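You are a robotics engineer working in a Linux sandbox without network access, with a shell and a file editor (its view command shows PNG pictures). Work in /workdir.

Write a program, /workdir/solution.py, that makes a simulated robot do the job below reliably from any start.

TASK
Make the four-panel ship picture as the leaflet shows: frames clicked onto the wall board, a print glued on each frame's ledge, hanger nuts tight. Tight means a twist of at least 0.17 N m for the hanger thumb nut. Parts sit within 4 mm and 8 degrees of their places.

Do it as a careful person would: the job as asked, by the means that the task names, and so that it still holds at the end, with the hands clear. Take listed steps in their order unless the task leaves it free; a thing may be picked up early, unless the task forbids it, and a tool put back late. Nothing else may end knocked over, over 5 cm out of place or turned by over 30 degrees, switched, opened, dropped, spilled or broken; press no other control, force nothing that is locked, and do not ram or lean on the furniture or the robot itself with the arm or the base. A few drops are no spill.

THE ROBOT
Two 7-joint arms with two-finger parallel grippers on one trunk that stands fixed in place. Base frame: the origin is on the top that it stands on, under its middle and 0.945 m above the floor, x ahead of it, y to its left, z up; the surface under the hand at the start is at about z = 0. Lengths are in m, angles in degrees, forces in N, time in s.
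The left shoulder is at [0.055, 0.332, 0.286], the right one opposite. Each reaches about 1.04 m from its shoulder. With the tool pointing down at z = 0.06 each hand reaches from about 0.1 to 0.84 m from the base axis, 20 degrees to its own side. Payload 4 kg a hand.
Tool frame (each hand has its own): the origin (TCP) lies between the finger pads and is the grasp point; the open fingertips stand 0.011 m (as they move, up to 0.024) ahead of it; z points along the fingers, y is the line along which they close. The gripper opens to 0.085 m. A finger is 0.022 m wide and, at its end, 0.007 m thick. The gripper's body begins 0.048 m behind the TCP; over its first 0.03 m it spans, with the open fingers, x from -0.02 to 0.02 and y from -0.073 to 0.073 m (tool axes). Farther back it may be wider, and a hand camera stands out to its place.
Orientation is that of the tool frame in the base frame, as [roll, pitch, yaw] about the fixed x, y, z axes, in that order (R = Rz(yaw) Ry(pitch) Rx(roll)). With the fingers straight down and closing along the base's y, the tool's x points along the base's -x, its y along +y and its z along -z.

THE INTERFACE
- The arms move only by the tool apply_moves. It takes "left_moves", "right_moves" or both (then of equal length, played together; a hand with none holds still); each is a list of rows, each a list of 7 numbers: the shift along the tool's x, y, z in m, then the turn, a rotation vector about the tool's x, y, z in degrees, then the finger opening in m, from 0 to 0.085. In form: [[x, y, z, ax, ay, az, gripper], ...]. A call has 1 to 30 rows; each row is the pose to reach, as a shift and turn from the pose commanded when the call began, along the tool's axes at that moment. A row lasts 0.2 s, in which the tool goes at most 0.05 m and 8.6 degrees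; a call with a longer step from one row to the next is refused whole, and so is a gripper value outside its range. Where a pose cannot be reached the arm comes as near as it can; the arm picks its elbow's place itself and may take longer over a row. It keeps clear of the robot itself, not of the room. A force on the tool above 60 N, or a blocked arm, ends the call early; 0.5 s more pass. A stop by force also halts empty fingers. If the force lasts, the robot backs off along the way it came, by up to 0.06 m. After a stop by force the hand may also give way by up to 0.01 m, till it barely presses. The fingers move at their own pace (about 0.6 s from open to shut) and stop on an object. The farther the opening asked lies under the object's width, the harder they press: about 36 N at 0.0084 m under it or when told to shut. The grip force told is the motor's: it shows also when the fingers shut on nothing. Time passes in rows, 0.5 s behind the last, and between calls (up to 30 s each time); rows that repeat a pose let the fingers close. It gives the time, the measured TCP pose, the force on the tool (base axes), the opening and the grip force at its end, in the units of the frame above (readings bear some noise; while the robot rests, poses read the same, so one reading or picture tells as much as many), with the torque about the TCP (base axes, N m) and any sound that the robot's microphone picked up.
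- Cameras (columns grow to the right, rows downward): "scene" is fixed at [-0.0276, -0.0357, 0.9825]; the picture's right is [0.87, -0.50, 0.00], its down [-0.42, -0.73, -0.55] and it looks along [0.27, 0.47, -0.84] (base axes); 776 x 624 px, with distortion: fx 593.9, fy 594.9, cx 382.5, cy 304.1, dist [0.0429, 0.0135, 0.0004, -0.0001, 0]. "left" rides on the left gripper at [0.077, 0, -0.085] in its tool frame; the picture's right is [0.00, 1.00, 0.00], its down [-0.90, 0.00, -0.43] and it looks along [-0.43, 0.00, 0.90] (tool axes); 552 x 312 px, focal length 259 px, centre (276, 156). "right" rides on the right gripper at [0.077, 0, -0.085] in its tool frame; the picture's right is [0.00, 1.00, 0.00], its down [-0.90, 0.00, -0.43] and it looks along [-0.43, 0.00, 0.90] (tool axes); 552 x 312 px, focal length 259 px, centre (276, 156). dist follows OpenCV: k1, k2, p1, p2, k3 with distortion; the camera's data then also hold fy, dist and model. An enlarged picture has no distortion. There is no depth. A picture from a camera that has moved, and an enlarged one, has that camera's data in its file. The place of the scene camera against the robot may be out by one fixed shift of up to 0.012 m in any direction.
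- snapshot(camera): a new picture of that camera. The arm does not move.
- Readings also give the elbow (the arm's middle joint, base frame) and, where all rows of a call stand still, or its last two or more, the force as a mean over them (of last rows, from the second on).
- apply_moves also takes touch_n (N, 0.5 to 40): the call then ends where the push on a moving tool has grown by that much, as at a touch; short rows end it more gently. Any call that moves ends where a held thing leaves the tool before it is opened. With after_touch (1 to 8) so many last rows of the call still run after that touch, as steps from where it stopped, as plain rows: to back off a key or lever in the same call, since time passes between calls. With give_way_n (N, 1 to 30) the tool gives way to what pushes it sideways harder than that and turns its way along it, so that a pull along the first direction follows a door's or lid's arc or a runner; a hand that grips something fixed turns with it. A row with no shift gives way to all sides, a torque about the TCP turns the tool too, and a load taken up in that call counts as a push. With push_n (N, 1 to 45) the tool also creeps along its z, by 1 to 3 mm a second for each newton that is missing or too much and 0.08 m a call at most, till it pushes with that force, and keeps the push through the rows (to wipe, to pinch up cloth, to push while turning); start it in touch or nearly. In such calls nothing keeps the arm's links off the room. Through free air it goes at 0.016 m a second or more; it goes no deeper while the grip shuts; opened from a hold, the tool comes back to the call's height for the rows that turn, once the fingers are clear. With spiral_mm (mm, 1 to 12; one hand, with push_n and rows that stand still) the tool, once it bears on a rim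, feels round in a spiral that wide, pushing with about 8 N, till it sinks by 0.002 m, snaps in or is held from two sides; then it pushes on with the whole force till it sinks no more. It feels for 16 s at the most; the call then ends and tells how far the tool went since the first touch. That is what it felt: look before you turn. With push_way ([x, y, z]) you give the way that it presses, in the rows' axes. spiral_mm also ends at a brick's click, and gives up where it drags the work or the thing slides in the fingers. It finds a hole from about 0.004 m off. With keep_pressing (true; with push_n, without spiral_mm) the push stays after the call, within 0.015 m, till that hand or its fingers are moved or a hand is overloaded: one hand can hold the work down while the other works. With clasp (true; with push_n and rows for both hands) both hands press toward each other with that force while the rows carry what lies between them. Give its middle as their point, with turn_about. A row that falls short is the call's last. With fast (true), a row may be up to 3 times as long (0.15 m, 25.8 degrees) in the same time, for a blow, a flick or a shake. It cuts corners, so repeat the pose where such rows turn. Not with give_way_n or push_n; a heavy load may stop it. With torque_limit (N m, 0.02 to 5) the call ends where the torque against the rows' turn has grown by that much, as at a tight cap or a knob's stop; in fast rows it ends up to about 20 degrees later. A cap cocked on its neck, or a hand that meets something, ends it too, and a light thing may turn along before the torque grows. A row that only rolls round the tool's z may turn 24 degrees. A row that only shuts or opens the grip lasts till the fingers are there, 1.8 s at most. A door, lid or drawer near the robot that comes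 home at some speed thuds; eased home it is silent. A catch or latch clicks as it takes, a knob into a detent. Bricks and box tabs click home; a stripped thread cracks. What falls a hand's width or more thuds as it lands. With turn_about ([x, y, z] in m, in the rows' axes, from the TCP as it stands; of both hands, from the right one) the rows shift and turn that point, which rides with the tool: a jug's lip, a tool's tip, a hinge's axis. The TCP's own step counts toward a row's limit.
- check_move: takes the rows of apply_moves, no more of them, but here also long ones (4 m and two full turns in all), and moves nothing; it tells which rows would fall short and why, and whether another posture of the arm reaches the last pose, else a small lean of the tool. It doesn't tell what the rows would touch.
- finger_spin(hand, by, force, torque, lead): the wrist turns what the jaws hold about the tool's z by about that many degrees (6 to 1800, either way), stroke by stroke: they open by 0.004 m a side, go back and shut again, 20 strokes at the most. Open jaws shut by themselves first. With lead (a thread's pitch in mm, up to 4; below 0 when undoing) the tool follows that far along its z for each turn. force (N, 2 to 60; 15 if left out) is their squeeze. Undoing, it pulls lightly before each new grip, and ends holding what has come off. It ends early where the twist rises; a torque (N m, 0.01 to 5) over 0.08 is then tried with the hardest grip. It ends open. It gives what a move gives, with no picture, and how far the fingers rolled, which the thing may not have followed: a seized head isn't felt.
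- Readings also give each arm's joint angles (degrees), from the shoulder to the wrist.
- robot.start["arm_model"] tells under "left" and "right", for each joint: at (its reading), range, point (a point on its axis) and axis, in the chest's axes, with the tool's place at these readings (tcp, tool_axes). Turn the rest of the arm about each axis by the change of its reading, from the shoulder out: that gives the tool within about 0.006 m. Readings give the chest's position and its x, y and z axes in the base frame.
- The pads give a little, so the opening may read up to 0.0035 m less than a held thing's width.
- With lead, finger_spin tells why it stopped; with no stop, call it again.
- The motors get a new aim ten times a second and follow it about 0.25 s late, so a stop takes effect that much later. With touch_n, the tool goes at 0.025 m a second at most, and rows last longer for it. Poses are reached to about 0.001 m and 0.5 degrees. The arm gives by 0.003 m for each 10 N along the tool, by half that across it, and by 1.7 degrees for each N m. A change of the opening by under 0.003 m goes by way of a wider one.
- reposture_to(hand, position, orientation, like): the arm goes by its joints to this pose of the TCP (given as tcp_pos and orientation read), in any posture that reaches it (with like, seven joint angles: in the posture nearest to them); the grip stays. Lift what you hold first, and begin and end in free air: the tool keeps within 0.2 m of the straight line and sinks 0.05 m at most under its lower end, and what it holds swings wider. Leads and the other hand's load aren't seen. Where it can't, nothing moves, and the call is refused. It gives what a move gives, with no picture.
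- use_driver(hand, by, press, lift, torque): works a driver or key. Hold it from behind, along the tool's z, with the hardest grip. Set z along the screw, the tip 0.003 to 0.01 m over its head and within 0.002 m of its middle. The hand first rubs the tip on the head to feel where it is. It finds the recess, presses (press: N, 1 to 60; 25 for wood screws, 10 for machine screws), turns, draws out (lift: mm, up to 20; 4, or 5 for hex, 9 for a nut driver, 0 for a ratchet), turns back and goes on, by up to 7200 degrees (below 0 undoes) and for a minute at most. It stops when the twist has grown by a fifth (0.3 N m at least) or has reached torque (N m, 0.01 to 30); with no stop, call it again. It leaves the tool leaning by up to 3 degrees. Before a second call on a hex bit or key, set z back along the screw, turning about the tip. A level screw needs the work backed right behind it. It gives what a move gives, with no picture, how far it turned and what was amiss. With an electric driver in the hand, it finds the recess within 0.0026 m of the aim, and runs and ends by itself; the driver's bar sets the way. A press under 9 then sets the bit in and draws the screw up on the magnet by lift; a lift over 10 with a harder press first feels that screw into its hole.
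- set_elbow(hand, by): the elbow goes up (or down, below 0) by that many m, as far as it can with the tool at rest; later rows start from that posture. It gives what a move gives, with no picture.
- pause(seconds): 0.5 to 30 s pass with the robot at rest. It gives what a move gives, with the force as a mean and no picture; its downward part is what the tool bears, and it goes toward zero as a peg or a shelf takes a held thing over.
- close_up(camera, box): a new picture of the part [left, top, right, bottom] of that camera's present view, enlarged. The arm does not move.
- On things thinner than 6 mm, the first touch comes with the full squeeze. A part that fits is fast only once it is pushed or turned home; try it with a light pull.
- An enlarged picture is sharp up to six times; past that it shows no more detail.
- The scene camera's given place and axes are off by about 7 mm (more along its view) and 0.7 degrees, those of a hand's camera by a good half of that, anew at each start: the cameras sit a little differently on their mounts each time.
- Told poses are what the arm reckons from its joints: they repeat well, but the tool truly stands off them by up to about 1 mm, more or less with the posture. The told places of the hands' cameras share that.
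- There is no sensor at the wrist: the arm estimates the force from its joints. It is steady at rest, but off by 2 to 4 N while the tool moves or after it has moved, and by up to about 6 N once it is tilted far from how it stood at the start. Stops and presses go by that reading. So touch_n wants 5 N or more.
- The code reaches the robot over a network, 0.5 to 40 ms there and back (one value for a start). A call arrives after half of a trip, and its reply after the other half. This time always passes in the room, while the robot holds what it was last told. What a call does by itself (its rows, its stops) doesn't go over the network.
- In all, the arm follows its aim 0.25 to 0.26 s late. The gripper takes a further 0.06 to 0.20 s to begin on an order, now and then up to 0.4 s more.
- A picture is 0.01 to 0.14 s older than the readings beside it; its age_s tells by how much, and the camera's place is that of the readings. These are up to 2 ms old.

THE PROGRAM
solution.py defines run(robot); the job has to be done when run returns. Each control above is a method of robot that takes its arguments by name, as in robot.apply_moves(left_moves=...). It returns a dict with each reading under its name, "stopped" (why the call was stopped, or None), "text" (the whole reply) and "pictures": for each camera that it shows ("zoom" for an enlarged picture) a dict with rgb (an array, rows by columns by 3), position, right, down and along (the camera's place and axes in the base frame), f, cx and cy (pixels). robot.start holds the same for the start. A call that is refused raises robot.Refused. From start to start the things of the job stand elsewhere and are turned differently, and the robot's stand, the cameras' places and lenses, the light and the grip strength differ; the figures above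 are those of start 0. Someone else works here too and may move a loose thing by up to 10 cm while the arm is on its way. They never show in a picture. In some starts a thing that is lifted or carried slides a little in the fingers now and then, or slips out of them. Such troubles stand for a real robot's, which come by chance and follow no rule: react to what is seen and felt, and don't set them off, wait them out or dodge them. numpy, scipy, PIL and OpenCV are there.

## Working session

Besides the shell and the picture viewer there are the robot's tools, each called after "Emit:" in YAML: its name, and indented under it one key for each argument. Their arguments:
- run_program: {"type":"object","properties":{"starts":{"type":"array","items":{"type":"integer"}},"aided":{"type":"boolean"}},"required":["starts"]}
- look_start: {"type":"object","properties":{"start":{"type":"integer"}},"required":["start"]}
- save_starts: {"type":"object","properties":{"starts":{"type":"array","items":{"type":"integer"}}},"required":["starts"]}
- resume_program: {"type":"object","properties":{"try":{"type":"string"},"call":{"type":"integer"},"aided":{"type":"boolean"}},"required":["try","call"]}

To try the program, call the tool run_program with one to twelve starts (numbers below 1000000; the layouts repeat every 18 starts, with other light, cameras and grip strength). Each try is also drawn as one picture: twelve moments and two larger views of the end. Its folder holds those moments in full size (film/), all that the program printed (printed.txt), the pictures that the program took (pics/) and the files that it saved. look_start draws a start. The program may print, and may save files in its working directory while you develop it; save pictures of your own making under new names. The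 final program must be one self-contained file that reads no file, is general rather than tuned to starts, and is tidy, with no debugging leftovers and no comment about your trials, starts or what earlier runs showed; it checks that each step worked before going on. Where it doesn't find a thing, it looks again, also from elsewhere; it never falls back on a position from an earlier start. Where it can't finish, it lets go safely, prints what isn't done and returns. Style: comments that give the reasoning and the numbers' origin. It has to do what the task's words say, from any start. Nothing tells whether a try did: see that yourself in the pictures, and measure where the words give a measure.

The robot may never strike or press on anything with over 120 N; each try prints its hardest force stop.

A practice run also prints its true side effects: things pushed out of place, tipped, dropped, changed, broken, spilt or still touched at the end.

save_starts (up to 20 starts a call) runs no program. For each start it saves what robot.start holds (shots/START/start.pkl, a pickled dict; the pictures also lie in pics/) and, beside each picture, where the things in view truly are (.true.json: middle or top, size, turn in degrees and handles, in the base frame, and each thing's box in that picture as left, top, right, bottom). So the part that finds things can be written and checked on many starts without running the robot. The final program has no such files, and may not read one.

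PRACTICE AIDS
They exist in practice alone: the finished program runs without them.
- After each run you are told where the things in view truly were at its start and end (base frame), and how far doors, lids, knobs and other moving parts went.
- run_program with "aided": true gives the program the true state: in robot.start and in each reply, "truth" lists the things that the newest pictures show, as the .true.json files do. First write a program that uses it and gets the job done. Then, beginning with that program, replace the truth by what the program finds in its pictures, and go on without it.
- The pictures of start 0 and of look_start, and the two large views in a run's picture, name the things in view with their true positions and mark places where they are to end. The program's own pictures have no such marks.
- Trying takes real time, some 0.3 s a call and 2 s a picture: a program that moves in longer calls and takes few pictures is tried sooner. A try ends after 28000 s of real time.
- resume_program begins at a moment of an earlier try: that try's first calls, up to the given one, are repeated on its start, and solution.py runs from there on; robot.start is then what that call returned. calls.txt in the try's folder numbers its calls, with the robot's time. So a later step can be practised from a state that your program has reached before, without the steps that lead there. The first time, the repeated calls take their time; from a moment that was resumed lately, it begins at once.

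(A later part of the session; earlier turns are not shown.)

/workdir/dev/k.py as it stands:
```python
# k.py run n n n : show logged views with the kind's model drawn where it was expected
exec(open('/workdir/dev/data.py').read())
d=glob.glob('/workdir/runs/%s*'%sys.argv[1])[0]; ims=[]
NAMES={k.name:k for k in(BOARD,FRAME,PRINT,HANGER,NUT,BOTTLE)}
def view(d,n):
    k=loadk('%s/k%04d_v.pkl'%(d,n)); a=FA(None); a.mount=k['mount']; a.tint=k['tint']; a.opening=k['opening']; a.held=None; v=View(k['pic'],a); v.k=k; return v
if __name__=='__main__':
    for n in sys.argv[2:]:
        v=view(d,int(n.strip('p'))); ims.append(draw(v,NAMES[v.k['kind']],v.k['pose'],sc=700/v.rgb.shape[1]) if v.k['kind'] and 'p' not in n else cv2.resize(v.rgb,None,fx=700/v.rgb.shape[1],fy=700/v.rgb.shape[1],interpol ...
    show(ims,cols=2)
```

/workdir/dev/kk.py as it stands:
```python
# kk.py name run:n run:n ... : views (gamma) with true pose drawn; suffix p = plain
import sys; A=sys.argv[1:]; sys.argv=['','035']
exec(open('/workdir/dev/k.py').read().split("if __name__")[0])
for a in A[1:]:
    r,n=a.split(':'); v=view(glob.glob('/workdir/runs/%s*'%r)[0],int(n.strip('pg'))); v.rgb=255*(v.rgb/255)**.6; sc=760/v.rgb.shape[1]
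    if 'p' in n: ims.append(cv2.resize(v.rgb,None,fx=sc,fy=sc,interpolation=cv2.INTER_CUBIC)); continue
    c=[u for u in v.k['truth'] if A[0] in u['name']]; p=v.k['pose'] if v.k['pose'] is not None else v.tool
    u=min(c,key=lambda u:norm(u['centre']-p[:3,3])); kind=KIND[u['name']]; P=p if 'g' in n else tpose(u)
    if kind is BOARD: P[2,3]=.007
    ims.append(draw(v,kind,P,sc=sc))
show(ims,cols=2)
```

```bash
cd /workdir; cp final/v1.py solution.py; OMP_NUM_THREADS=1 python3 dev/kk.py frame 047_start223:177p 047_start223:180p 047_start220:297p 047_start220:300p; grep -h -E "~INTO|~centre" runs/047_start2*/log.txt | cut -c1-150 | head -120
```

```text
    ~centre print n=83 share=0.99/0.84 d=[-0.0, 0.0, 0.5] r=[-0.4, -0.1, 0.1] | vs truth [-1.3, -1.1, 0.1] yaw 0.1 tilt 1/1
    ~centre frame n=72 share=1.00/0.87 d=[-0.3, 0.2, 0.0] r=[0.0, 0.0, -0.2] | vs truth [-0.5, -1.6, 0.2] yaw -0.3 tilt 1/0
    ~INTO centre [ 0.14 -0.02] -0.4
    ~centre print n=101 share=0.97/0.82 d=[-0.4, -0.2, -0.7] r=[-0.1, 0.2, -0.1] | vs truth [-0.6, -1.8, -0.2] yaw 0.1 tilt 1/0
    ~centre frame n=86 share=0.80/0.57 d=[0.4, -0.6, -0.0] r=[-0.0, 0.0, -0.0] | vs truth [-0.4, -2.2, 0.2] yaw -0.0 tilt 1/0
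    ~INTO centre [ 0.53 -0.9 ] -0.16
    ~centre print n=101 share=0.96/0.82 d=[-0.5, -0.0, -0.5] r=[-0.4, 0.1, -0.0] | vs truth [-0.7, -1.8, -0.1] yaw 0.1 tilt 1/1
    ~centre frame n=87 share=0.73/0.51 d=[0.3, -0.7, 0.0] r=[-0.0, 0.0, 0.1] | vs truth [-0.5, -2.2, 0.2] yaw 0.1 tilt 1/0
    ~INTO centre [-0.46  0.14] -0.02
    ~centre print n=101 share=0.91/0.74 d=[-0.2, -0.5, -1.0] r=[-0.4, -0.8, 0.3] | vs truth [-1.2, -1.4, -0.7] yaw 0.1 tilt 2/1
    ~centre frame n=87 share=0.66/0.47 d=[-0.4, -0.5, 0.0] r=[-0.0, 0.0, -0.0] | vs truth [-0.2, -1.6, 0.1] yaw 0.1 tilt 1/0
    ~INTO centre [-0.05 -0.26] -0.02
    ~centre print n=65 share=1.00/0.82 d=[-0.3, -0.6, 0.2] r=[0.7, 0.1, 0.0] | vs truth [-1.9, -0.8, 0.1] yaw -0.0 tilt 2/1
    ~centre frame n=39 share=1.00/0.90 d=[-0.9, -0.7, 0.0] r=[-0.0, -0.0, 0.0] | vs truth [-1.2, -0.8, 0.9] yaw 0.1 tilt 2/0
    ~INTO centre [-0.74 -0.86] 0.17
    ~centre print n=66 share=0.99/0.84 d=[-0.3, -0.7, 0.3] r=[0.5, -0.1, 0.1] | vs truth [-1.3, -1.5, 0.9] yaw -0.0 tilt 2/2
    ~centre frame n=41 share=1.00/0.87 d=[-1.0, -0.3, 0.0] r=[-0.0, 0.0, 0.0] | vs truth [-0.9, -0.7, 0.9] yaw 0.1 tilt 2/0
    ~INTO centre [-0.38  0.68] 0.17
    ~centre print n=65 share=1.00/0.83 d=[-0.3, -0.7, 0.0] r=[-0.1, -0.6, 0.0] | vs truth [-1.1, -1.4, 0.2] yaw -0.6 tilt 2/1
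    ~centre frame n=39 share=1.00/0.91 d=[-0.8, 0.0, 0.0] r=[0.0, 0.0, 0.0] | vs truth [-0.5, -0.8, 1.0] yaw 0.1 tilt 1/0
    ~INTO centre [ 0.77 -0.22] -0.35
    ~centre print n=66 share=1.00/0.82 d=[-0.3, -0.8, 0.1] r=[0.2, -0.4, 0.0] | vs truth [-1.6, -1.3, 1.3] yaw 0.1 tilt 2/2
    ~centre frame n=39 share=1.00/0.90 d=[-0.8, -0.6, -0.0] r=[0.0, -0.0, 0.0] | vs truth [-1.2, -0.8, 0.9] yaw 0.1 tilt 1/0
    ~INTO centre [-1.1  -0.22] 0.05
    ~centre print n=102 share=0.90/0.64 d=[-0.1, 0.6, 0.6] r=[-0.3, -0.1, 0.2] | vs truth [-0.1, 0.3, 0.7] yaw -0.2 tilt 1/1
    ~centre frame n=103 share=0.71/0.51 d=[-0.9, -1.5, 0.0] r=[-0.0, 0.0, -0.9] | vs truth [-0.6, -0.4, 0.6] yaw -0.2 tilt 1/0
    ~INTO centre [-0.6  -1.16] -1.04
    ~centre print n=101 share=0.91/0.63 d=[-0.2, 0.4, 0.4] r=[-0.4, -0.1, 0.2] | vs truth [-0.5, -0.5, 0.7] yaw -0.1 tilt 1/1
    ~centre frame n=106 share=0.65/0.48 d=[-0.8, 0.1, 0.0] r=[-0.0, 0.0, -0.8] | vs truth [1.1, -0.5, 0.7] yaw -0.2 tilt 1/0
    ~INTO centre [-0.28  1.77] -0.07
    ~centre print n=101 share=0.86/0.62 d=[-0.1, 0.7, 0.6] r=[-0.2, -0.2, 0.2] | vs truth [0.4, -0.3, 0.9] yaw -0.1 tilt 1/1
    ~centre frame n=102 share=0.76/0.54 d=[-0.9, -1.0, 0.0] r=[-0.0, -0.0, -0.9] | vs truth [-0.0, -0.5, 0.7] yaw -0.2 tilt 1/0
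    ~INTO centre [-0.09 -1.13] -0.12
    ~centre print n=102 share=0.87/0.63 d=[-0.1, 0.6, 0.6] r=[-0.3, -0.3, 0.3] | vs truth [-0.6, 0.3, 0.5] yaw 0.5 tilt 1/1
    ~centre frame n=103 share=0.66/0.52 d=[-1.3, -1.9, 0.0] r=[0.0, -0.0, -1.1] | vs truth [-0.9, -0.1, 0.7] yaw -0.4 tilt 1/0
    ~INTO centre [ 0.16 -1.06] 0.18
    ~centre print n=101 share=0.98/0.76 d=[0.0, 0.0, -0.3] r=[0.3, 0.0, -0.4] | vs truth [-0.5, -0.5, 0.9] yaw -0.2 tilt 1/1
    ~centre frame n=87 share=0.73/0.52 d=[1.4, -1.4, -0.0] r=[-0.0, -0.0, -0.2] | vs truth [0.6, -3.7, 1.1] yaw 0.6 tilt 1/0
    ~INTO centre [ 1.89 -1.29] -0.2
    ~centre print n=101 share=0.99/0.78 d=[-0.1, -0.2, -0.7] r=[0.4, -0.0, -0.0] | vs truth [-0.1, 0.2, 0.3] yaw -0.1 tilt 1/1
    ~centre frame n=70 share=0.80/0.48 d=[-2.0, -1.1, 0.0] r=[-0.0, 0.0, -0.3] | vs truth [0.5, -0.4, 0.8] yaw 0.6 tilt 1/0
    ~INTO centre [-3.73  0.43] -0.38
    ~centre print n=101 share=0.95/0.76 d=[-0.3, -0.8, -1.3] r=[-0.1, -0.3, 0.1] | vs truth [-0.1, 0.1, 0.0] yaw 0.5 tilt 1/1
    ~centre frame n=88 share=0.75/0.48 d=[-2.0, -0.8, 0.0] r=[0.0, -0.0, -0.3] | vs truth [0.3, -0.4, 0.6] yaw 0.5 tilt 1/0
    ~INTO centre [0.05 0.17] -0.0
    ~centre print n=100 share=0.97/0.78 d=[-0.0, 0.3, -0.4] r=[0.6, -0.9, 0.4] | vs truth [-1.0, 0.0, -0.1] yaw 0.5 tilt 0/1
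    ~centre frame n=87 share=0.82/0.61 d=[-0.2, 0.5, -0.0] r=[-0.0, -0.0, -0.6] | vs truth [-0.4, -0.0, 0.7] yaw 0.1 tilt 0/0
    ~INTO centre [0.11 0.61] -0.36
    ~centre print n=100 share=0.98/0.79 d=[0.2, 1.0, 0.8] r=[0.9, -1.1, 0.4] | vs truth [0.8, -0.3, 1.2] yaw 0.2 tilt 1/1
    ~centre frame n=88 share=0.50/0.31 d=[-0.6, -0.1, 0.0] r=[-0.0, -0.0, -0.5] | vs truth [0.5, 0.5, 1.6] yaw 0.1 tilt 1/0
    ~INTO centre [-1.01 -0.32] 0.44
    ~centre print n=100 share=0.99/0.77 d=[-0.0, -0.0, -0.9] r=[0.1, -0.5, 0.4] | vs truth [-0.2, -0.5, -0.3] yaw -0.0 tilt 0/0
    ~centre frame n=88 share=0.79/0.55 d=[-0.3, 0.7, 0.0] r=[-0.0, -0.0, -0.5] | vs truth [-0.2, 0.1, 0.7] yaw 0.1 tilt 0/0
    ~INTO centre [0.51 1.01] -0.82
    ~centre print n=100 share=0.98/0.80 d=[0.0, 0.3, -0.4] r=[0.5, -0.7, 0.3] | vs truth [-0.2, 0.1, 0.1] yaw 0.1 tilt 0/0
    ~centre frame n=87 share=0.76/0.49 d=[-0.1, 0.3, 0.0] r=[-0.0, -0.0, -0.7] | vs truth [-0.4, -0.2, 0.8] yaw -0.1 tilt 0/0
    ~INTO centre [ 0.33 -1.25] -0.1
    ~centre print n=100 share=0.99/0.78 d=[-0.2, 0.2, 0.1] r=[0.0, 0.1, -0.1] | vs truth [-0.3, -0.1, 1.2] yaw 0.5 tilt 0/0
    ~centre frame n=89 share=0.81/0.56 d=[-0.7, 0.5, 0.0] r=[0.0, -0.0, -0.5] | vs truth [0.0, -0.2, 0.7] yaw 0.2 tilt 0/0
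    ~INTO centre [-1.03  0.23] -0.41
    ~centre print n=100 share=0.98/0.79 d=[-0.1, 0.5, 0.4] r=[0.3, -0.4, -0.2] | vs truth [-0.7, -0.1, 1.1] yaw 0.1 tilt 0/0
    ~centre frame n=89 share=0.89/0.62 d=[-0.9, 0.5, 0.0] r=[0.0, -0.0, -0.7] | vs truth [-0.1, -0.0, 0.4] yaw 0.0 tilt 0/0
    ~INTO centre [0.77 0.52] -0.1
    ~centre print n=100 share=1.00/0.81 d=[-0.1, 0.8, 0.6] r=[0.2, -0.0, -0.2] | vs truth [-0.7, -0.8, 1.1] yaw 0.1 tilt 0/0
    ~centre frame n=89 share=0.97/0.73 d=[-0.6, 0.5, 0.0] r=[0.0, -0.0, -0.5] | vs truth [0.0, -0.3, 0.4] yaw 0.1 tilt 0/0
    ~INTO centre [-0.53 -0.3 ] -0.0
    ~centre print n=101 share=0.97/0.85 d=[-0.0, 0.1, 0.1] r=[-0.1, 0.5, -0.0] | vs truth [-0.2, 0.0, 0.1] yaw -0.3 tilt 2/2
    ~centre frame n=87 share=0.92/0.69 d=[0.9, -1.7, -0.0] r=[0.0, 0.0, -0.1] | vs truth [-1.1, -0.1, 0.3] yaw -0.3 tilt 2/0
    ~INTO centre [ 0.75 -1.93] -0.1
    ~centre print n=101 share=0.99/0.88 d=[-0.0, 0.1, -0.1] r=[-0.2, 0.9, -0.0] | vs truth [-0.2, 0.4, 0.0] yaw -0.3 tilt 2/2
    ~centre frame n=101 share=0.82/0.64 d=[1.4, -0.0, 0.0] r=[0.0, -0.0, 0.0] | vs truth [0.8, -0.5, 0.2] yaw -0.2 tilt 2/0
    ~INTO centre [0.63 1.93] -0.03
    ~centre print n=101 share=0.98/0.87 d=[-0.2, -0.4, -0.9] r=[0.2, -0.1, 0.1] | vs truth [-0.3, 0.1, -0.8] yaw -0.3 tilt 2/2
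    ~centre frame n=86 share=0.75/0.51 d=[0.8, -1.9, -0.0] r=[0.0, -0.0, 0.0] | vs truth [-0.6, -0.1, 0.1] yaw -0.2 tilt 2/0
    ~INTO centre [-0.36 -0.71] 0.06
    ~centre print n=101 share=0.97/0.87 d=[-0.0, 0.2, 0.1] r=[-0.1, 1.0, -0.3] | vs truth [0.1, -0.1, -0.1] yaw -0.3 tilt 2/2
    ~centre frame n=86 share=0.72/0.48 d=[0.7, -1.4, 0.0] r=[-0.0, 0.0, -0.1] | vs truth [-0.8, 0.0, 0.2] yaw -0.3 tilt 2/0
    ~INTO centre [-0.59 -0.8 ] -0.12
    ~centre print n=102 share=1.00/0.86 d=[-0.1, 0.1, -0.9] r=[0.2, 0.0, 0.0] | vs truth [-0.2, -0.0, -1.5] yaw 0.1 tilt 1/1
    ~centre frame n=88 share=0.95/0.77 d=[0.3, -1.9, 0.0] r=[0.0, 0.0, 0.0] | vs truth [-1.3, -0.1, -0.2] yaw 0.0 tilt 1/0
    ~INTO centre [ 0.3  -1.36] -0.03
    ~centre print n=101 share=0.82/0.67 d=[0.3, 0.1, 0.8] r=[0.4, 0.1, 0.3] | vs truth [1.8, -0.0, 1.4] yaw -0.2 tilt 1/1
    ~centre frame n=99 share=0.67/0.41 d=[-0.5, -1.3, 0.0] r=[-0.0, -0.0, 0.4] | vs truth [1.3, 0.5, 1.7] yaw 0.3 tilt 1/0
    ~INTO centre [-1.16  1.35] 0.5
    ~centre print n=101 share=0.95/0.73 d=[-0.1, -0.1, -0.1] r=[-0.1, -0.3, -0.3] | vs truth [0.9, 0.4, -0.0] yaw -0.4 tilt 0/1
    ~centre frame n=87 share=0.92/0.67 d=[-0.0, -1.6, 0.0] r=[0.0, -0.0, -0.1] | vs truth [-0.9, 0.0, 0.5] yaw -0.0 tilt 1/0
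    ~INTO centre [ 1.47 -1.88] -0.6
    ~centre print n=101 share=0.85/0.70 d=[0.3, -0.1, 0.4] r=[0.2, -0.1, 0.1] | vs truth [1.0, -0.2, 1.1] yaw -0.3 tilt 2/1
    ~centre frame n=101 share=0.76/0.45 d=[-2.0, -0.6, 0.0] r=[0.0, 0.0, -0.3] | vs truth [2.1, 2.0, 1.8] yaw -0.4 tilt 1/0
    ~INTO centre [-2.86  1.67] -0.12
    ~centre print n=101 share=1.00/0.81 d=[0.0, 0.6, 0.4] r=[0.3, 0.4, -0.3] | vs truth [0.7, 0.4, -0.2] yaw -0.4 tilt 1/1
    ~centre frame n=88 share=0.98/0.76 d=[0.2, -1.6, 0.0] r=[-0.0, -0.0, 0.0] | vs truth [-1.4, -0.5, 0.5] yaw -0.4 tilt 1/0
    ~INTO centre [ 0.08 -1.96] 0.06
    ~centre print n=101 share=0.99/0.80 d=[-0.0, 0.5, 0.3] r=[0.2, 0.6, -0.2] | vs truth [0.1, 0.5, -0.2] yaw 0.0 tilt 1/1
    ~centre frame n=100 share=0.83/0.65 d=[-0.1, -0.3, 0.0] r=[-0.0, -0.0, 0.0] | vs truth [-0.1, -0.2, 0.4] yaw -0.3 tilt 1/0
    ~INTO centre [-0.16  1.91] -0.39
    ~centre print n=101 share=0.82/0.66 d=[-0.8, -0.6, -0.5] r=[0.4, -0.0, 0.2] | vs truth [-0.1, 0.8, -0.2] yaw -0.6 tilt 1/0
    ~centre frame n=87 share=0.89/0.69 d=[-0.2, -1.9, 0.0] r=[0.0, 0.0, 0.0] | vs truth [-1.0, -0.2, 0.5] yaw -0.4 tilt 0/0
    ~INTO centre [ 0.74 -1.11] 0.14
    ~centre print n=101 share=0.99/0.81 d=[-0.1, 0.3, 0.1] r=[0.0, 0.6, -0.3] | vs truth [0.0, -0.3, -0.2] yaw -0.5 tilt 1/0
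    ~centre frame n=101 share=0.84/0.61 d=[0.2, 0.1, -0.0] r=[0.0, 0.0, 0.0] | vs truth [0.4, -0.4, 0.6] yaw -0.4 tilt 1/0
    ~INTO centre [-0.7   1.39] 0.11
    ~centre print n=101 share=0.88/0.69 d=[-0.3, -0.0, 0.3] r=[-0.2, -0.5, 0.1] | vs truth [2.5, 0.3, 1.8] yaw 0.4 tilt 1/1
    ~centre frame n=72 share=0.58/0.41 d=[1.3, -1.6, 0.0] r=[0.0, -0.0, 1.0] | vs truth [-0.4, -1.1, 1.4] yaw 0.5 tilt 1/0
    ~INTO centre [ 1.87 -2.87] 1.17
    ~centre print n=100 share=0.98/0.84 d=[0.2, -0.1, 0.5] r=[0.3, -0.1, 0.1] | vs truth [0.1, -0.4, 0.1] yaw -0.3 tilt 2/2
    ~centre frame n=102 share=0.91/0.63 d=[0.9, -0.1, -0.0] r=[-0.0, -0.0, -0.1] | vs truth [0.0, -0.4, -0.0] yaw -0.7 tilt 2/0
    ~INTO centre [-1.33  2.95] -1.37
    ~centre print n=100 share=0.96/0.84 d=[0.3, -0.9, -0.2] r=[-0.1, -0.0, 0.2] | vs truth [-0.4, -0.2, 0.1] yaw 0.2 tilt 2/2
    ~centre frame n=88 share=0.85/0.58 d=[0.8, -1.6, -0.0] r=[-0.0, -0.0, -0.1] | vs truth [-1.5, -0.4, 0.1] yaw -0.6 tilt 2/0
    ~INTO centre [ 0.91 -1.17] 0.2
    ~centre print n=101 share=0.77/0.63 d=[0.2, 0.6, 0.8] r=[-0.2, -0.3, 0.3] | vs truth [2.5, -0.1, 1.5] yaw 0.1 tilt 1/1
    ~centre frame n=76 share=0.78/0.54 d=[0.4, -1.8, 0.0] r=[-0.0, -0.0, -0.1] | vs truth [-1.3, -0.2, 1.2] yaw -0.6 tilt 1/0
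    ~INTO centre [-1.21 -2.5 ] 0.4
    ~centre print n=80 share=0.79/0.70 d=[-0.0, 0.2, 0.6] r=[-0.5, -0.0, -0.0] | vs truth [0.2, -1.6, 1.1] yaw -0.4 tilt 1/1
    ~centre frame n=72 share=0.86/0.62 d=[0.8, -0.7, 0.0] r=[-0.0, 0.0, -0.2] | vs truth [-0.3, -0.6, 0.3] yaw 0.0 tilt 1/0
    ~INTO centre [ 1.   -0.64] -0.57
    ~centre print n=80 share=0.79/0.73 d=[-0.1, 0.1, 0.7] r=[-0.3, 0.0, -0.0] | vs truth [-0.0, -1.4, 0.6] yaw -0.4 tilt 1/1
    ~centre frame n=71 share=0.94/0.64 d=[1.0, -0.8, 0.0] r=[-0.0, -0.0, -0.4] | vs truth [-0.5, -0.7, 0.6] yaw -0.2 tilt 1/0
    ~INTO centre [-0.09 -0.5 ] 0.18
```

View /workdir/v/m.png

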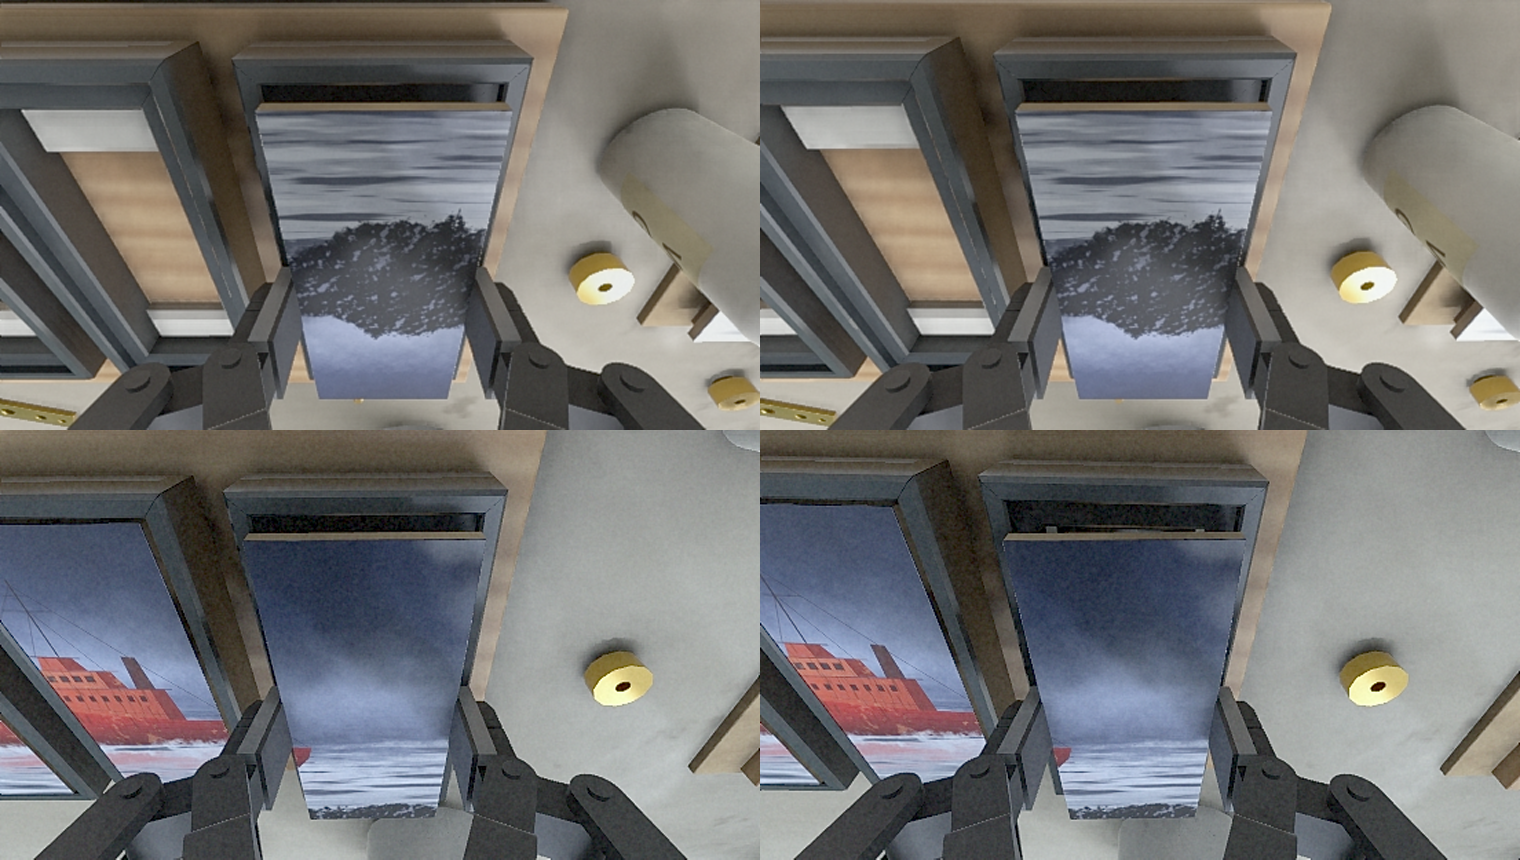

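```bash
cd /workdir; cat src/30_arm.py; sed -n 298,360p src/70_job.py
```

```text
# ---------------------------------------------------------------- moving an arm

OPEN = 0.085
BACK = shift(z=-0.08)  # the tool comes to a thing, and leaves it, along its own axis
LIFT = shift(z=0.06)  # what it holds goes straight up and down
GENTLE = 0.0015  # a row's length where a touch is meant: the stop comes 0.25 s late, and each mm adds 3 N
WORK_MARGIN = 0.009  # free distance asked of a working pose
WAY_MARGIN = 0.025  # and of the way there
CAMERA = shift(0.077, 0, -0.0844) @ turn("y", -25.5) @ turn("z", 90)  # in the tool frame
JOINT_WEIGHTS = np.array([1, 1, 1, 1, 0.6, 0.8, 0.4])  # what a degree of each joint costs


class Arm:
    def __init__(self, robot, side, room):
        self.robot, self.side, self.room = robot, side, room
        self.chain = Chain(robot.start, side)
        outward = np.sign(self.chain.foot[1])
        self.home = np.array([70 * outward, -5, 0, 100, 0, 85, 70 * outward]) * self.chain.signs
        self.mount = np.eye(4)  # where the camera truly sits, from where it is told to
        self.tint = None  # the bench's colour in that camera
        self.held = None  # the thing between the fingers; its pose is then given in the tool frame
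        self.hold = None  # the Grip that it is held in
        self.bias = np.zeros(3)  # from the TCP as it is read to where the camera's told place has it
        self.read(robot.start)
        self.aim = self.pose  # the pose last commanded: rows count from it
        self.order = OPEN  # the opening last commanded
        room.arms.append(self)

    def read(self, reply):
        rotation = Rotation.from_euler("xyz", reply[self.side + "_orientation"], degrees=True)
        self.pose = pose_of(reply[self.side + "_tcp_pos"] + self.bias, rotation.as_matrix())
        self.joints = np.array(reply[self.side + "_joint angles"], float)
        self.opening = reply[self.side + "_gripper_width"]
        self.squeeze = reply[self.side + "_grip_force"]
        self.text, self.time = reply["text"], reply["time_s"]
        return reply

    @property
    def other(self):
        return next(arm for arm in self.room.arms if arm is not self)

    @property
    def load(self):
        return NO_LOAD if self.held is None else box_balls(self.held.pose, self.held.size)

    @property
    def cost_of_parking(self):
        return 0.03 * np.abs(self.joints - self.home) @ JOINT_WEIGHTS

    def capsules(self, joints):
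        places, tool = (a[0] for a in self.chain.forward(joints))
        return ((places[0] * [1, 1, 0], places[1], FOOT_RADIUS), (places[1], places[3], 0.07),
                (places[3], places[5], 0.07), (places[5], tool[:3, 3], 0.11))

    def postures(self, poses, opening=OPEN, load=NO_LOAD, skip=()):
        """Rates m sequences of k tool poses (m, k, 4, 4) that are to be gone through in line.

        Gives each one's cost (inf if it cannot be done) and the best joints for its first pose.
        """
        poses = np.asarray(poses)
        elbows, flips = np.repeat(Chain.ELBOWS, 2), np.tile([1.0, -1.0], len(Chain.ELBOWS))
        joints = self.chain.solve(poses[:, None], elbows[:, None], flips[:, None])
        slack = self.chain.slack(joints).min(-1)
        good = slack > 4
        good &= (np.abs(np.diff(np.nan_to_num(joints), axis=2)) < 70).all((2, 3))
        free = np.zeros(good.shape)
        if good.any():
            free[good] = self.room.clearance(self, joints[good].reshape(-1, 7), hand_balls(opening, load),
                                             True, skip).reshape(good.sum(), -1).min(1)
        way = np.abs(np.nan_to_num(joints[:, :, 0]) - self.joints) @ JOINT_WEIGHTS
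        cost = (0.03 * way + 0.08 * np.abs(elbows) + 0.6 * np.maximum(15 - slack, 0)
                + 500 * np.maximum(WAY_MARGIN - free, 0))
        cost[~good | (free < WORK_MARGIN)] = np.inf
        best, each = cost.argmin(1), np.arange(len(poses))
        return cost[each, best], joints[each, best, 0]

    def detours(self, goal, spread, random):
        """Free postures round the way to the goal: every other one has the tool low, and turned as on that way."""
        part = random.random((300, 1))
        vias = self.joints + part * (goal - self.joints)
        tools, (first, last) = self.chain.forward(vias)[1], self.chain.forward([self.joints, goal])[1][:, :3, 3]
        tools[:, :3, 3] = first + part * (last - first) + random.normal(0, spread / 400, (300, 3))
        tools[:, 2, 3] = max(first[2], last[2]) + random.uniform(0, spread / 300, 300)
        low = self.chain.solve(tools, vias[:, 2], np.sign(vias[:, 5]))
        vias = np.vstack([low[::2], vias[1::2] + random.normal(0, spread, (150, 7))])
        vias = vias[self.chain.slack(vias) > 5]
        return vias[self.room.clearance(self, vias, hand_balls(self.opening, self.load)) > WAY_MARGIN]

    def route(self, goal):
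        """Postures between which straight moves of the joints lead to the goal in free air."""
        balls, ends = hand_balls(self.opening, self.load), np.array([self.joints, goal])
        margins = np.minimum(self.room.clearance(self, ends, balls) - 0.003, WAY_MARGIN)
        end_tools = self.chain.forward(ends)[1]

        def lengths(froms, tos):
            """In degrees, or inf where the way is barred. Near either end it may be as tight as that end is.

            A load is kept low and level, so that a fall does no harm: 30 mm or 15 degrees more double a length.
            """
            part = np.linspace(0, 1, 26)[:, None]
            joints = froms[..., None, :] + part * (tos - froms)[..., None, :]
            shape, joints = joints.shape[:-1], joints.reshape(-1, 7)
            eased = margins + 0.001 * np.maximum(np.abs(joints[:, None] - ends).max(2) - 8, 0)
            free = self.room.clearance(self, joints, balls) >= np.minimum(eased.min(1), WAY_MARGIN)
            weight = np.where(free, 1, np.inf)
            if self.held is not None:
                tools = self.chain.forward(joints)[1]
                lean = np.degrees(np.arccos(np.clip(tools[:, 2, :3] @ end_tools[0, 2, :3], -1, 1)))
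                weight += np.maximum(tools[:, 2, 3] - end_tools[:, 2, 3].max(), 0) / 0.03 + lean / 15
            return (norm((tos - froms) * JOINT_WEIGHTS) + 5) * weight.reshape(shape).mean(-1)

        best, shortest, random = [goal], lengths(*ends), np.random.default_rng(0)
        for spread in (12, 25, 45, 70):
            if np.isfinite(shortest) and (self.held is None or spread > 45):
                break
            vias = self.detours(goal, spread, random)
            out, home = lengths(self.joints, vias), lengths(vias, goal)
            ways = [(length, [via, goal]) for length, via in zip(out + home, vias)]
            pairs = np.add.outer(out, home) + norm((vias[:, None] - vias) * JOINT_WEIGHTS)
            i, j = np.unravel_index(np.argsort(pairs, None)[:200], pairs.shape)
            totals = out[i] + lengths(vias[i], vias[j]) + home[j]
            ways += [(length, [*pair, goal]) for length, *pair in zip(totals, vias[i], vias[j])]
            shortest, best = min([(shortest, best), *ways], key=lambda way: way[0])
        if not np.isfinite(shortest):
            raise Trouble("no free way for the %s arm" % self.side)
        return best

    def hop(self, goal):
        """One straight move of the joints, halved while it is more than reposture_to takes."""
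        part = np.linspace(0, 1, 13)[:, None]
        tool = self.chain.forward(self.joints + part * (goal - self.joints))[1]
        path = tool[:, :3, 3]
        bulge = norm(path - path[0] - part * (path[-1] - path[0])).max()
        sag = min(path[0, 2], path[-1, 2]) - path[:, 2].min()
        size = np.abs((goal - self.joints) * JOINT_WEIGHTS).max()
        if bulge < 0.12 and sag < 0.03 and size < 75:
            try:
                angles = Rotation.from_matrix(tool[-1, :3, :3]).as_euler("xyz", degrees=True)
                reply = self.read(self.robot.reposture_to(
                    hand=self.side, position=(path[-1] - self.bias).tolist(),
                    orientation=angles.tolist(), like=goal.tolist()))
            except self.robot.Refused as refusal:
                if size < 15:
                    raise Trouble("a move of the %s arm was refused: %s" % (self.side, refusal))
            else:
                self.aim = self.pose if reply["stopped"] else tool[-1]
                if reply["stopped"]:
                    raise Trouble("the %s arm was stopped: %s" % (self.side, reply["stopped"]))
                return
        self.hop((self.joints + goal) / 2)
        self.hop(goal)

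    def travel(self, goal):
        """Goes to a posture; fingers and load first come straight up from between the things."""
        balls = hand_balls(self.opening, self.load)
        lowest = (carry(self.pose, balls[:, :3])[:, 2] - balls[:, 3]).min()
        if lowest < Room.CLUTTER:
            self.line(shift(z=Room.CLUTTER + 0.02 - lowest) @ self.aim)
        if np.abs(goal - self.joints).max() > 0.3:
            for joints in self.route(goal):
                self.hop(joints)

    def rows(self, rows, **options):
        """Plays rows; gives why they were stopped, if they were."""
        reply = self.read(self.robot.apply_moves(**{self.side + "_moves": rows}, **options))
        self.order = rows[-1][6]
        if reply["stopped"] or "push_n" in options or "out of reach" in self.text:
            self.aim = self.pose
        else:
            last = Rotation.from_rotvec(rows[-1][3:6], degrees=True).as_matrix()
            self.aim = self.aim @ pose_of(rows[-1][:3], last)
        return reply["stopped"]

    def line(self, pose=None, opening=None, step=0.03, rest=0, **options):
        """Takes the tool straight to a pose. With options a stop is told, otherwise it is trouble."""
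        pose = self.aim if pose is None else pose
        opening = self.order if opening is None else opening
        while True:
            move = inverse(self.aim) @ pose
            whole = np.r_[move[:3, 3], rotvec_of(move)]
            count = int(max(norm(whole[:3]) / step, norm(whole[3:]) / 8) + 1)
            rows = [[*(whole * min((i + 1) / count, 1)).tolist(), float(opening)]
                    for i in range(count + rest)]
            stopped = self.rows(rows[:30], **options)
            if stopped and self.held is None and "left the tool" in stopped:  # told of what they only pressed on
                continue
            if stopped and not options:
                raise Trouble("the %s arm was stopped: %s" % (self.side, stopped))
            if stopped or len(rows) <= 30 or "out of reach" in self.text:
                return stopped

    def through(self, poses, **options):
        """Plays up to 30 poses, a row each."""
        moves = inverse(self.aim) @ poses
        return self.rows([[*move[:3, 3].tolist(), *rotvec_of(move).tolist(), self.order] for move in moves], **options)

    def creep(self, pose, force=6, step=0.004):
        """Goes slowly toward a pose; gives by how much it fell short, because it touched something."""
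        stopped = self.line(pose, step=step, touch_n=force)
        if stopped and "as was asked" not in stopped:
            raise Trouble("the %s arm was stopped: %s" % (self.side, stopped))
        return norm((self.pose - pose)[:3, 3]) if stopped else 0.0

    def true_up(self, pose):
        """Friction leaves the tool up to 1 mm and half a degree off its aim; aims past the pose by that."""
        for _ in range(2):
            miss = inverse(self.pose) @ pose
            if gap(self.pose, pose) > 0.0005 or norm(rotvec_of(miss)) > 0.4:
                self.line(self.aim @ miss)

    def grip(self, opening):
        self.line(opening=opening)

    def holds(self, grip):
        """Whether the fingers have stopped on something as wide as the grip expects. The pads give 3.5 mm."""
        return max(grip.shut + 0.001, grip.width - 0.004) < self.opening < grip.width + 0.003

    def check_load(self):
        if not self.holds(self.hold):
            raise Trouble("the %s has slipped" % self.held.name)

    def lift(self):
        self.line(LIFT @ self.aim)

    def press(self, force, pose=None, **options):
        """Bears straight down with a force, on the spot or along the way to a pose."""
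        self.line(pose, step=0.001, push_n=force, push_way=(-self.pose[2, :3]).tolist(), **options)

    def back_off(self):
        self.line(self.aim @ BACK)

    def park(self):
        """Folds the arm up on its own side, where it hides nothing and hinders nobody."""
        if np.abs(self.joints - self.home).max() > 10:
            self.travel(self.home)

    def picture(self, kind=None, pose=None):
        """A view through the hand camera; enlarged, if a thing is given, to that and 10 mm round it."""
        whole = self.robot.start["pictures"][self.side]
        size = frame = np.array(whole["rgb"].shape[1::-1])
        if kind is not None:
            corners = CORNERS * (kind.size / 2 + [0.01, 0.01, 0])
            seen = carry(inverse(self.pose @ CAMERA @ self.mount) @ pose, corners)
            pixels = np.clip(frame / 2 + whole["f"] * seen[:, :2] / np.maximum(seen[:, 2:], 0.01), 0, frame)
            size = np.clip((np.ptp(pixels, axis=0) / frame).max(), 1 / 6, 1) * frame
        if size[0] > 0.9 * frame[0]:
            view = View(self.robot.snapshot(camera=self.side)["pictures"][self.side], self)
        else:
            corner = np.clip((pixels.min(0) + pixels.max(0) - size) / 2, 0, frame - size)
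            box = np.rint([*corner, *(corner + size)]).astype(int).tolist()
            view = View(self.robot.close_up(camera=self.side, box=box)["pictures"]["zoom"], self)
        self.bias += 0.25 * (view.tool - self.pose)[:3, 3]
        self.pose = view.tool
        return view
            self.set_down(self.pick(part, self.plan(part, part.pose, places, False)), places)
        part.doubtful = True

    def draw_out(self, part):
        """Fingertips set on a part that is hemmed in draw it to where a hand has the room to take it."""
        if part in self.fitted or part.kind not in (PRINT, PRINT_BACK, HANGER, NUT):
            raise Trouble("no room can be made for the %s" % part.name)
        lies = flat(*part.pose[:2, 3], part.size[2] / 2, yaw_of(part.pose))
        for length, bearing in itertools.product((0.03, 0.06, 0.1, 0.15, 0.2), range(0, 360, 15)):
            ways = np.array([shift(*far * (lies @ turn("z", bearing))[:2, 0]) for far in np.linspace(0, length, 15)])
            free, end = self.room_round(part, ways @ lies), ways[-1] @ lies
            # It may rub along what it touches now, but is to push nothing along, and to stay on the bench.
            if ((free > np.minimum(free[:, :1], 0.006) - 0.003).all() and free[:, -1].min() > 0.015 and end[0, 3] > 0.02
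                    and np.isfinite(self.plan(part, end, [end], False).cost)):
                try:
                    arm, _ = self.feel(part, 0.01, way=ways[-1])
                except OutOfReach:
                    continue
                part.pose, part.doubtful = end, True
                arm.press(6, rest=3)
                arm.press(6, ways[-1] @ arm.aim)
                return arm.lift()
        raise Trouble("the %s is hemmed in all round" % part.name)

    def feel(self, part, opening, y=0.0, way=np.eye(4)):
        """Sets the fingertips on a part's top, at y along it, with room to go on that way.

        Gives the arm, and by how much the top is too high.
        """
        grip = pinch(part.kind, (opening,) * 3, part.size[2], range(0, 360, 30), (y,), 48)
        tools, plans = flat(*part.pose[:2, 3], part.top - part.size[2] / 2, yaw_of(part.pose)) @ grip.poses, []
        for arm in self.arms:
            costs, joints = arm.postures(np.stack([LIFT @ tools, tools, way @ tools], 1), opening,
                                         skip=[part, self.board, *self.fitted, arm.other])
            costs += grip.costs + arm.other.cost_of_parking
            plans.append(Plan(costs.min(), arm, grip, tools[costs.argmin()], joints[costs.argmin()]))
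        cost, arm, _, tool, joints = min(plans, key=lambda plan: plan.cost)
        if not np.isfinite(cost):
            raise OutOfReach(part)
        arm.other.park()
        arm.travel(joints)
        arm.line(shift(z=0.012) @ tool, opening)
        arm.creep(shift(z=-0.006) @ tool, 6, GENTLE)
        return arm, arm.pose[2, 3] - tool[2, 3]

    def height(self, part, opening, y=0.0):
        arm, high = self.feel(part, opening, y)
        arm.lift()
        return high

    def press_print(self, x):
        """Presses both ends of a print onto its glue. An end that is caught on the rim feels 3 to 5 mm high."""
        part, ends = self.parts[PRINT, x], np.array([-0.038, 0.038])
        for tried in range(3):
            highs = [self.height(part, 0.036, y) for y in ends]
            if max(highs) < 0.002:
                break
            move = self.misfit(part, self.parts[FRAME, x])
            if tried < 2:
                self.ease_in(part, move, np.sign(ends[np.argmax(highs)]))
                continue
            off = np.hypot(gap(move @ part.pose, part.pose), np.mean(highs))
            if off > 0.004:  # what the task allows
```

```bash
cd /workdir; sed -n 1,75p src/60_move.py; ls runs | tail -25; head -c 1500 runs/046_start223/calls.txt; ls runs/046_start223
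```

```text
# ---------------------------------------------------------------- taking things and putting them down

# width is the thing's, wide the opening before, shut the one asked for: the pads press with 4 N for each
# mm of the difference. poses are the tool's choices in the thing's frame. Only a final grip can mount it.
Grip = namedtuple("Grip", "width wide shut poses costs final")
Plan = namedtuple("Plan", "cost arm grip pose joints", defaults=(np.inf, None, None, None, None))
TILT_COST = 0.02  # for each degree squared; a plain move across the bench costs about 10
REGRIP_COST = 25
COMPASS = turn("z", range(360))[:, :3, 0]


def pinch(kind, widths, tips, bearings, spots, most_tilt, final=True, cost=0):
    """Grips from above, with the fingertips that high over the thing's underside.

    Close to the arm's foot and far from it the hand has to tilt about the line that it closes along.
    Then the lower corners of its 22 mm wide fingertips take that height, and move toward the spot.
    """
    poses, costs = [], []
    for bearing, spot, tilt in itertools.product(bearings, spots, range(-most_tilt, most_tilt + 1, 12)):
        lean = np.sin(np.radians(tilt))
        poses.append(shift(0, spot, tips - kind.size[2] / 2) @ turn("z", bearing)
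                     @ shift(-0.016 * lean, 0, 0.011 * abs(lean)) @ turn("y", tilt)
                     @ shift(z=tip_ahead(widths[0])) @ DOWN)
        costs.append(cost + TILT_COST * tilt ** 2 + 200 * abs(spot) * final)
    return Grip(*widths, np.array(poses), np.array(costs), final)


def round_about(widths, ways, short, cost):
    """Grips on a round thing that has fallen over, from all round its axis, stopping that far short of it.

    A way is the hand's angle to that axis, and its roll.
    """
    poses = np.concatenate([SPINS @ turn("y", angle) @ flat(0, 0, short, roll) @ DOWN for angle, roll in ways])
    return Grip(*widths, poses, np.full(len(poses), cost), False)


def from_below(grip):
    """The same grips for a thing that lies upside down."""
    return grip._replace(poses=DOWN @ grip.poses, final=False)


ACROSS, ALONG = (90, 270), (0, 180)
SIDE = shift(z=-0.0025) @ turn("y", 60) @ DOWN  # the bottle's body, with the wrist well over the bench
SPINS = turn("z", range(0, 360, 15))
NUT_GRIP = pinch(NUT, (0.024, 0.038, 0.0), 0.003, range(15, 360, 30), (0,), 48)
GRIPS = {
    # Frames take the hardest grip, which clicks them home; a far one is first drawn near by an end wall.
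    FRAME: [pinch(FRAME, (0.073, 0.082, 0.0), 0.011, ACROSS, (0, 0.02, -0.02), 36),
            pinch(FRAME, (0.014, 0.04, 0.0), 0.004, ALONG, (0.067, -0.067), 24, False)],
    # Prints and hangers are thin: the fingertips go nearly to their undersides, or past them on the print rest.
    PRINT: [pinch(PRINT, (0.058, 0.07, 0.054), -0.007, ACROSS, (0, 0.025, -0.025), 24),
            pinch(PRINT, (0.058, 0.07, 0.054), 0.0004, ACROSS, (0, 0.025, -0.025), 36, cost=15)],
    HANGER: [pinch(HANGER, (0.022, 0.036, 0.0), 0.0004, ACROSS, (0, 0.01, -0.01), 48),
             pinch(HANGER, (0.052, 0.066, 0.046), 0.0004, ALONG, (0,), 48, False)],
    # A nut on edge is taken by its rim, or else by its faces.
    NUT: [NUT_GRIP, from_below(NUT_GRIP),
          round_about((0.024, 0.038, 0.0), itertools.product((50, 70, 90, 110, 130), (0, 180)), 0.018, 50),
          round_about((0.014, 0.03, 0.0), ((90, 90), (90, 270)), 0.018, 60)],
    # Where the bottle lies, the fingers cannot reach as far round it, and the camera may have to face its foot.
    # Where it has rolled against something, they just reach past its widest part.
    BOTTLE: [Grip(0.038, 0.07, 0.0325, SPINS @ SIDE, np.zeros(len(SPINS)), True),
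             round_about((0.038, 0.06, 0.0325), ((60, 0), (45, 0), (75, 0), (75, 180)), 0.01, 15),
             round_about((0.038, 0.045, 0.0325), itertools.product((75, 90, 105), (0, 180)), 0.016, 60)],
    PRINT_BACK: [pinch(PRINT, (0.058, 0.07, 0.054), 0.0004, ACROSS, (0.045, -0.045), 48)],
}


class Mover:
    """Takes things up, carries them and puts them down, with whichever arm does it best."""

    def __init__(self, robot):
        self.room = Room()
        self.arms = [Arm(robot, side, self.room) for side in ("left", "right")]
042_start213
042_start214
043_start202
044_start202
045_start202
046_start216
046_start217
046_start218
046_start219
046_start220
046_start221
046_start222
046_start223
046_start224
046_start225
046_start226
046_start227
047_start210
047_start217
047_start220
047_start222
047_start223
047_start227
047_start57
047_start74
1 3.3 s reposture_to
2 6.6 s reposture_to
3 10.1 s reposture_to
4 10.1 s snapshot
5 11.2 s reposture_to
6 11.3 s snapshot
7 13.8 s reposture_to
8 13.8 s snapshot
9 21.2 s reposture_to
10 21.2 s snapshot
11 24.6 s reposture_to
12 24.6 s snapshot
13 39.6 s reposture_to
14 42.3 s reposture_to
15 42.3 s snapshot
16 44.7 s reposture_to
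17 44.8 s snapshot
18 49.9 s reposture_to
19 49.9 s snapshot
20 58.2 s reposture_to
21 66.3 s reposture_to
22 66.3 s snapshot
23 68.9 s reposture_to
24 68.9 s snapshot
25 79.8 s reposture_to
26 86.0 s reposture_to
27 89.4 s reposture_to
28 92.6 s reposture_to
29 92.6 s snapshot
30 94.3 s reposture_to
31 94.4 s snapshot
32 99.4 s reposture_to
33 99.4 s snapshot
34 106.1 s reposture_to
35 112.6 s reposture_to
36 112.7 s snapshot
37 115.5 s reposture_to
38 115.5 s snapshot
39 142.6 s reposture_to
40 148.0 s reposture_to
41 148.0 s close_up
42 152.1 s reposture_to
43 155.5 s reposture_to
44 158.7 s reposture_to
45 159.9 s apply_moves
46 163.9 s reposture_to
47 164.0 s close_up
48 164.8 s apply_moves
49 167.0 s reposture_to
50 169.3 s reposture_to
51 170.0 s apply_moves
52 170.1 s close_up
53 171.2 s apply_moves
54 171.2 s close_up
55 173.4 s apply_moves
56 175.8 s apply_moves
57 177.6 s apply_moves
58 181.3 s reposture_to
59 183.3 s reposture_to
60 183.4 s snapshot
61 186.5 s apply_moves
62 189.9 s apply_moves
63 191.3 s apply_moves
64 192.4 s apply_moves
65 196.1 s reposture_to
66 196.2 s close_up
67 197.6 s apply_moves
68 201.8 s reposture_to
69 201.8calls.txt
film
film.png
pics
printed.txt
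solution.py
```

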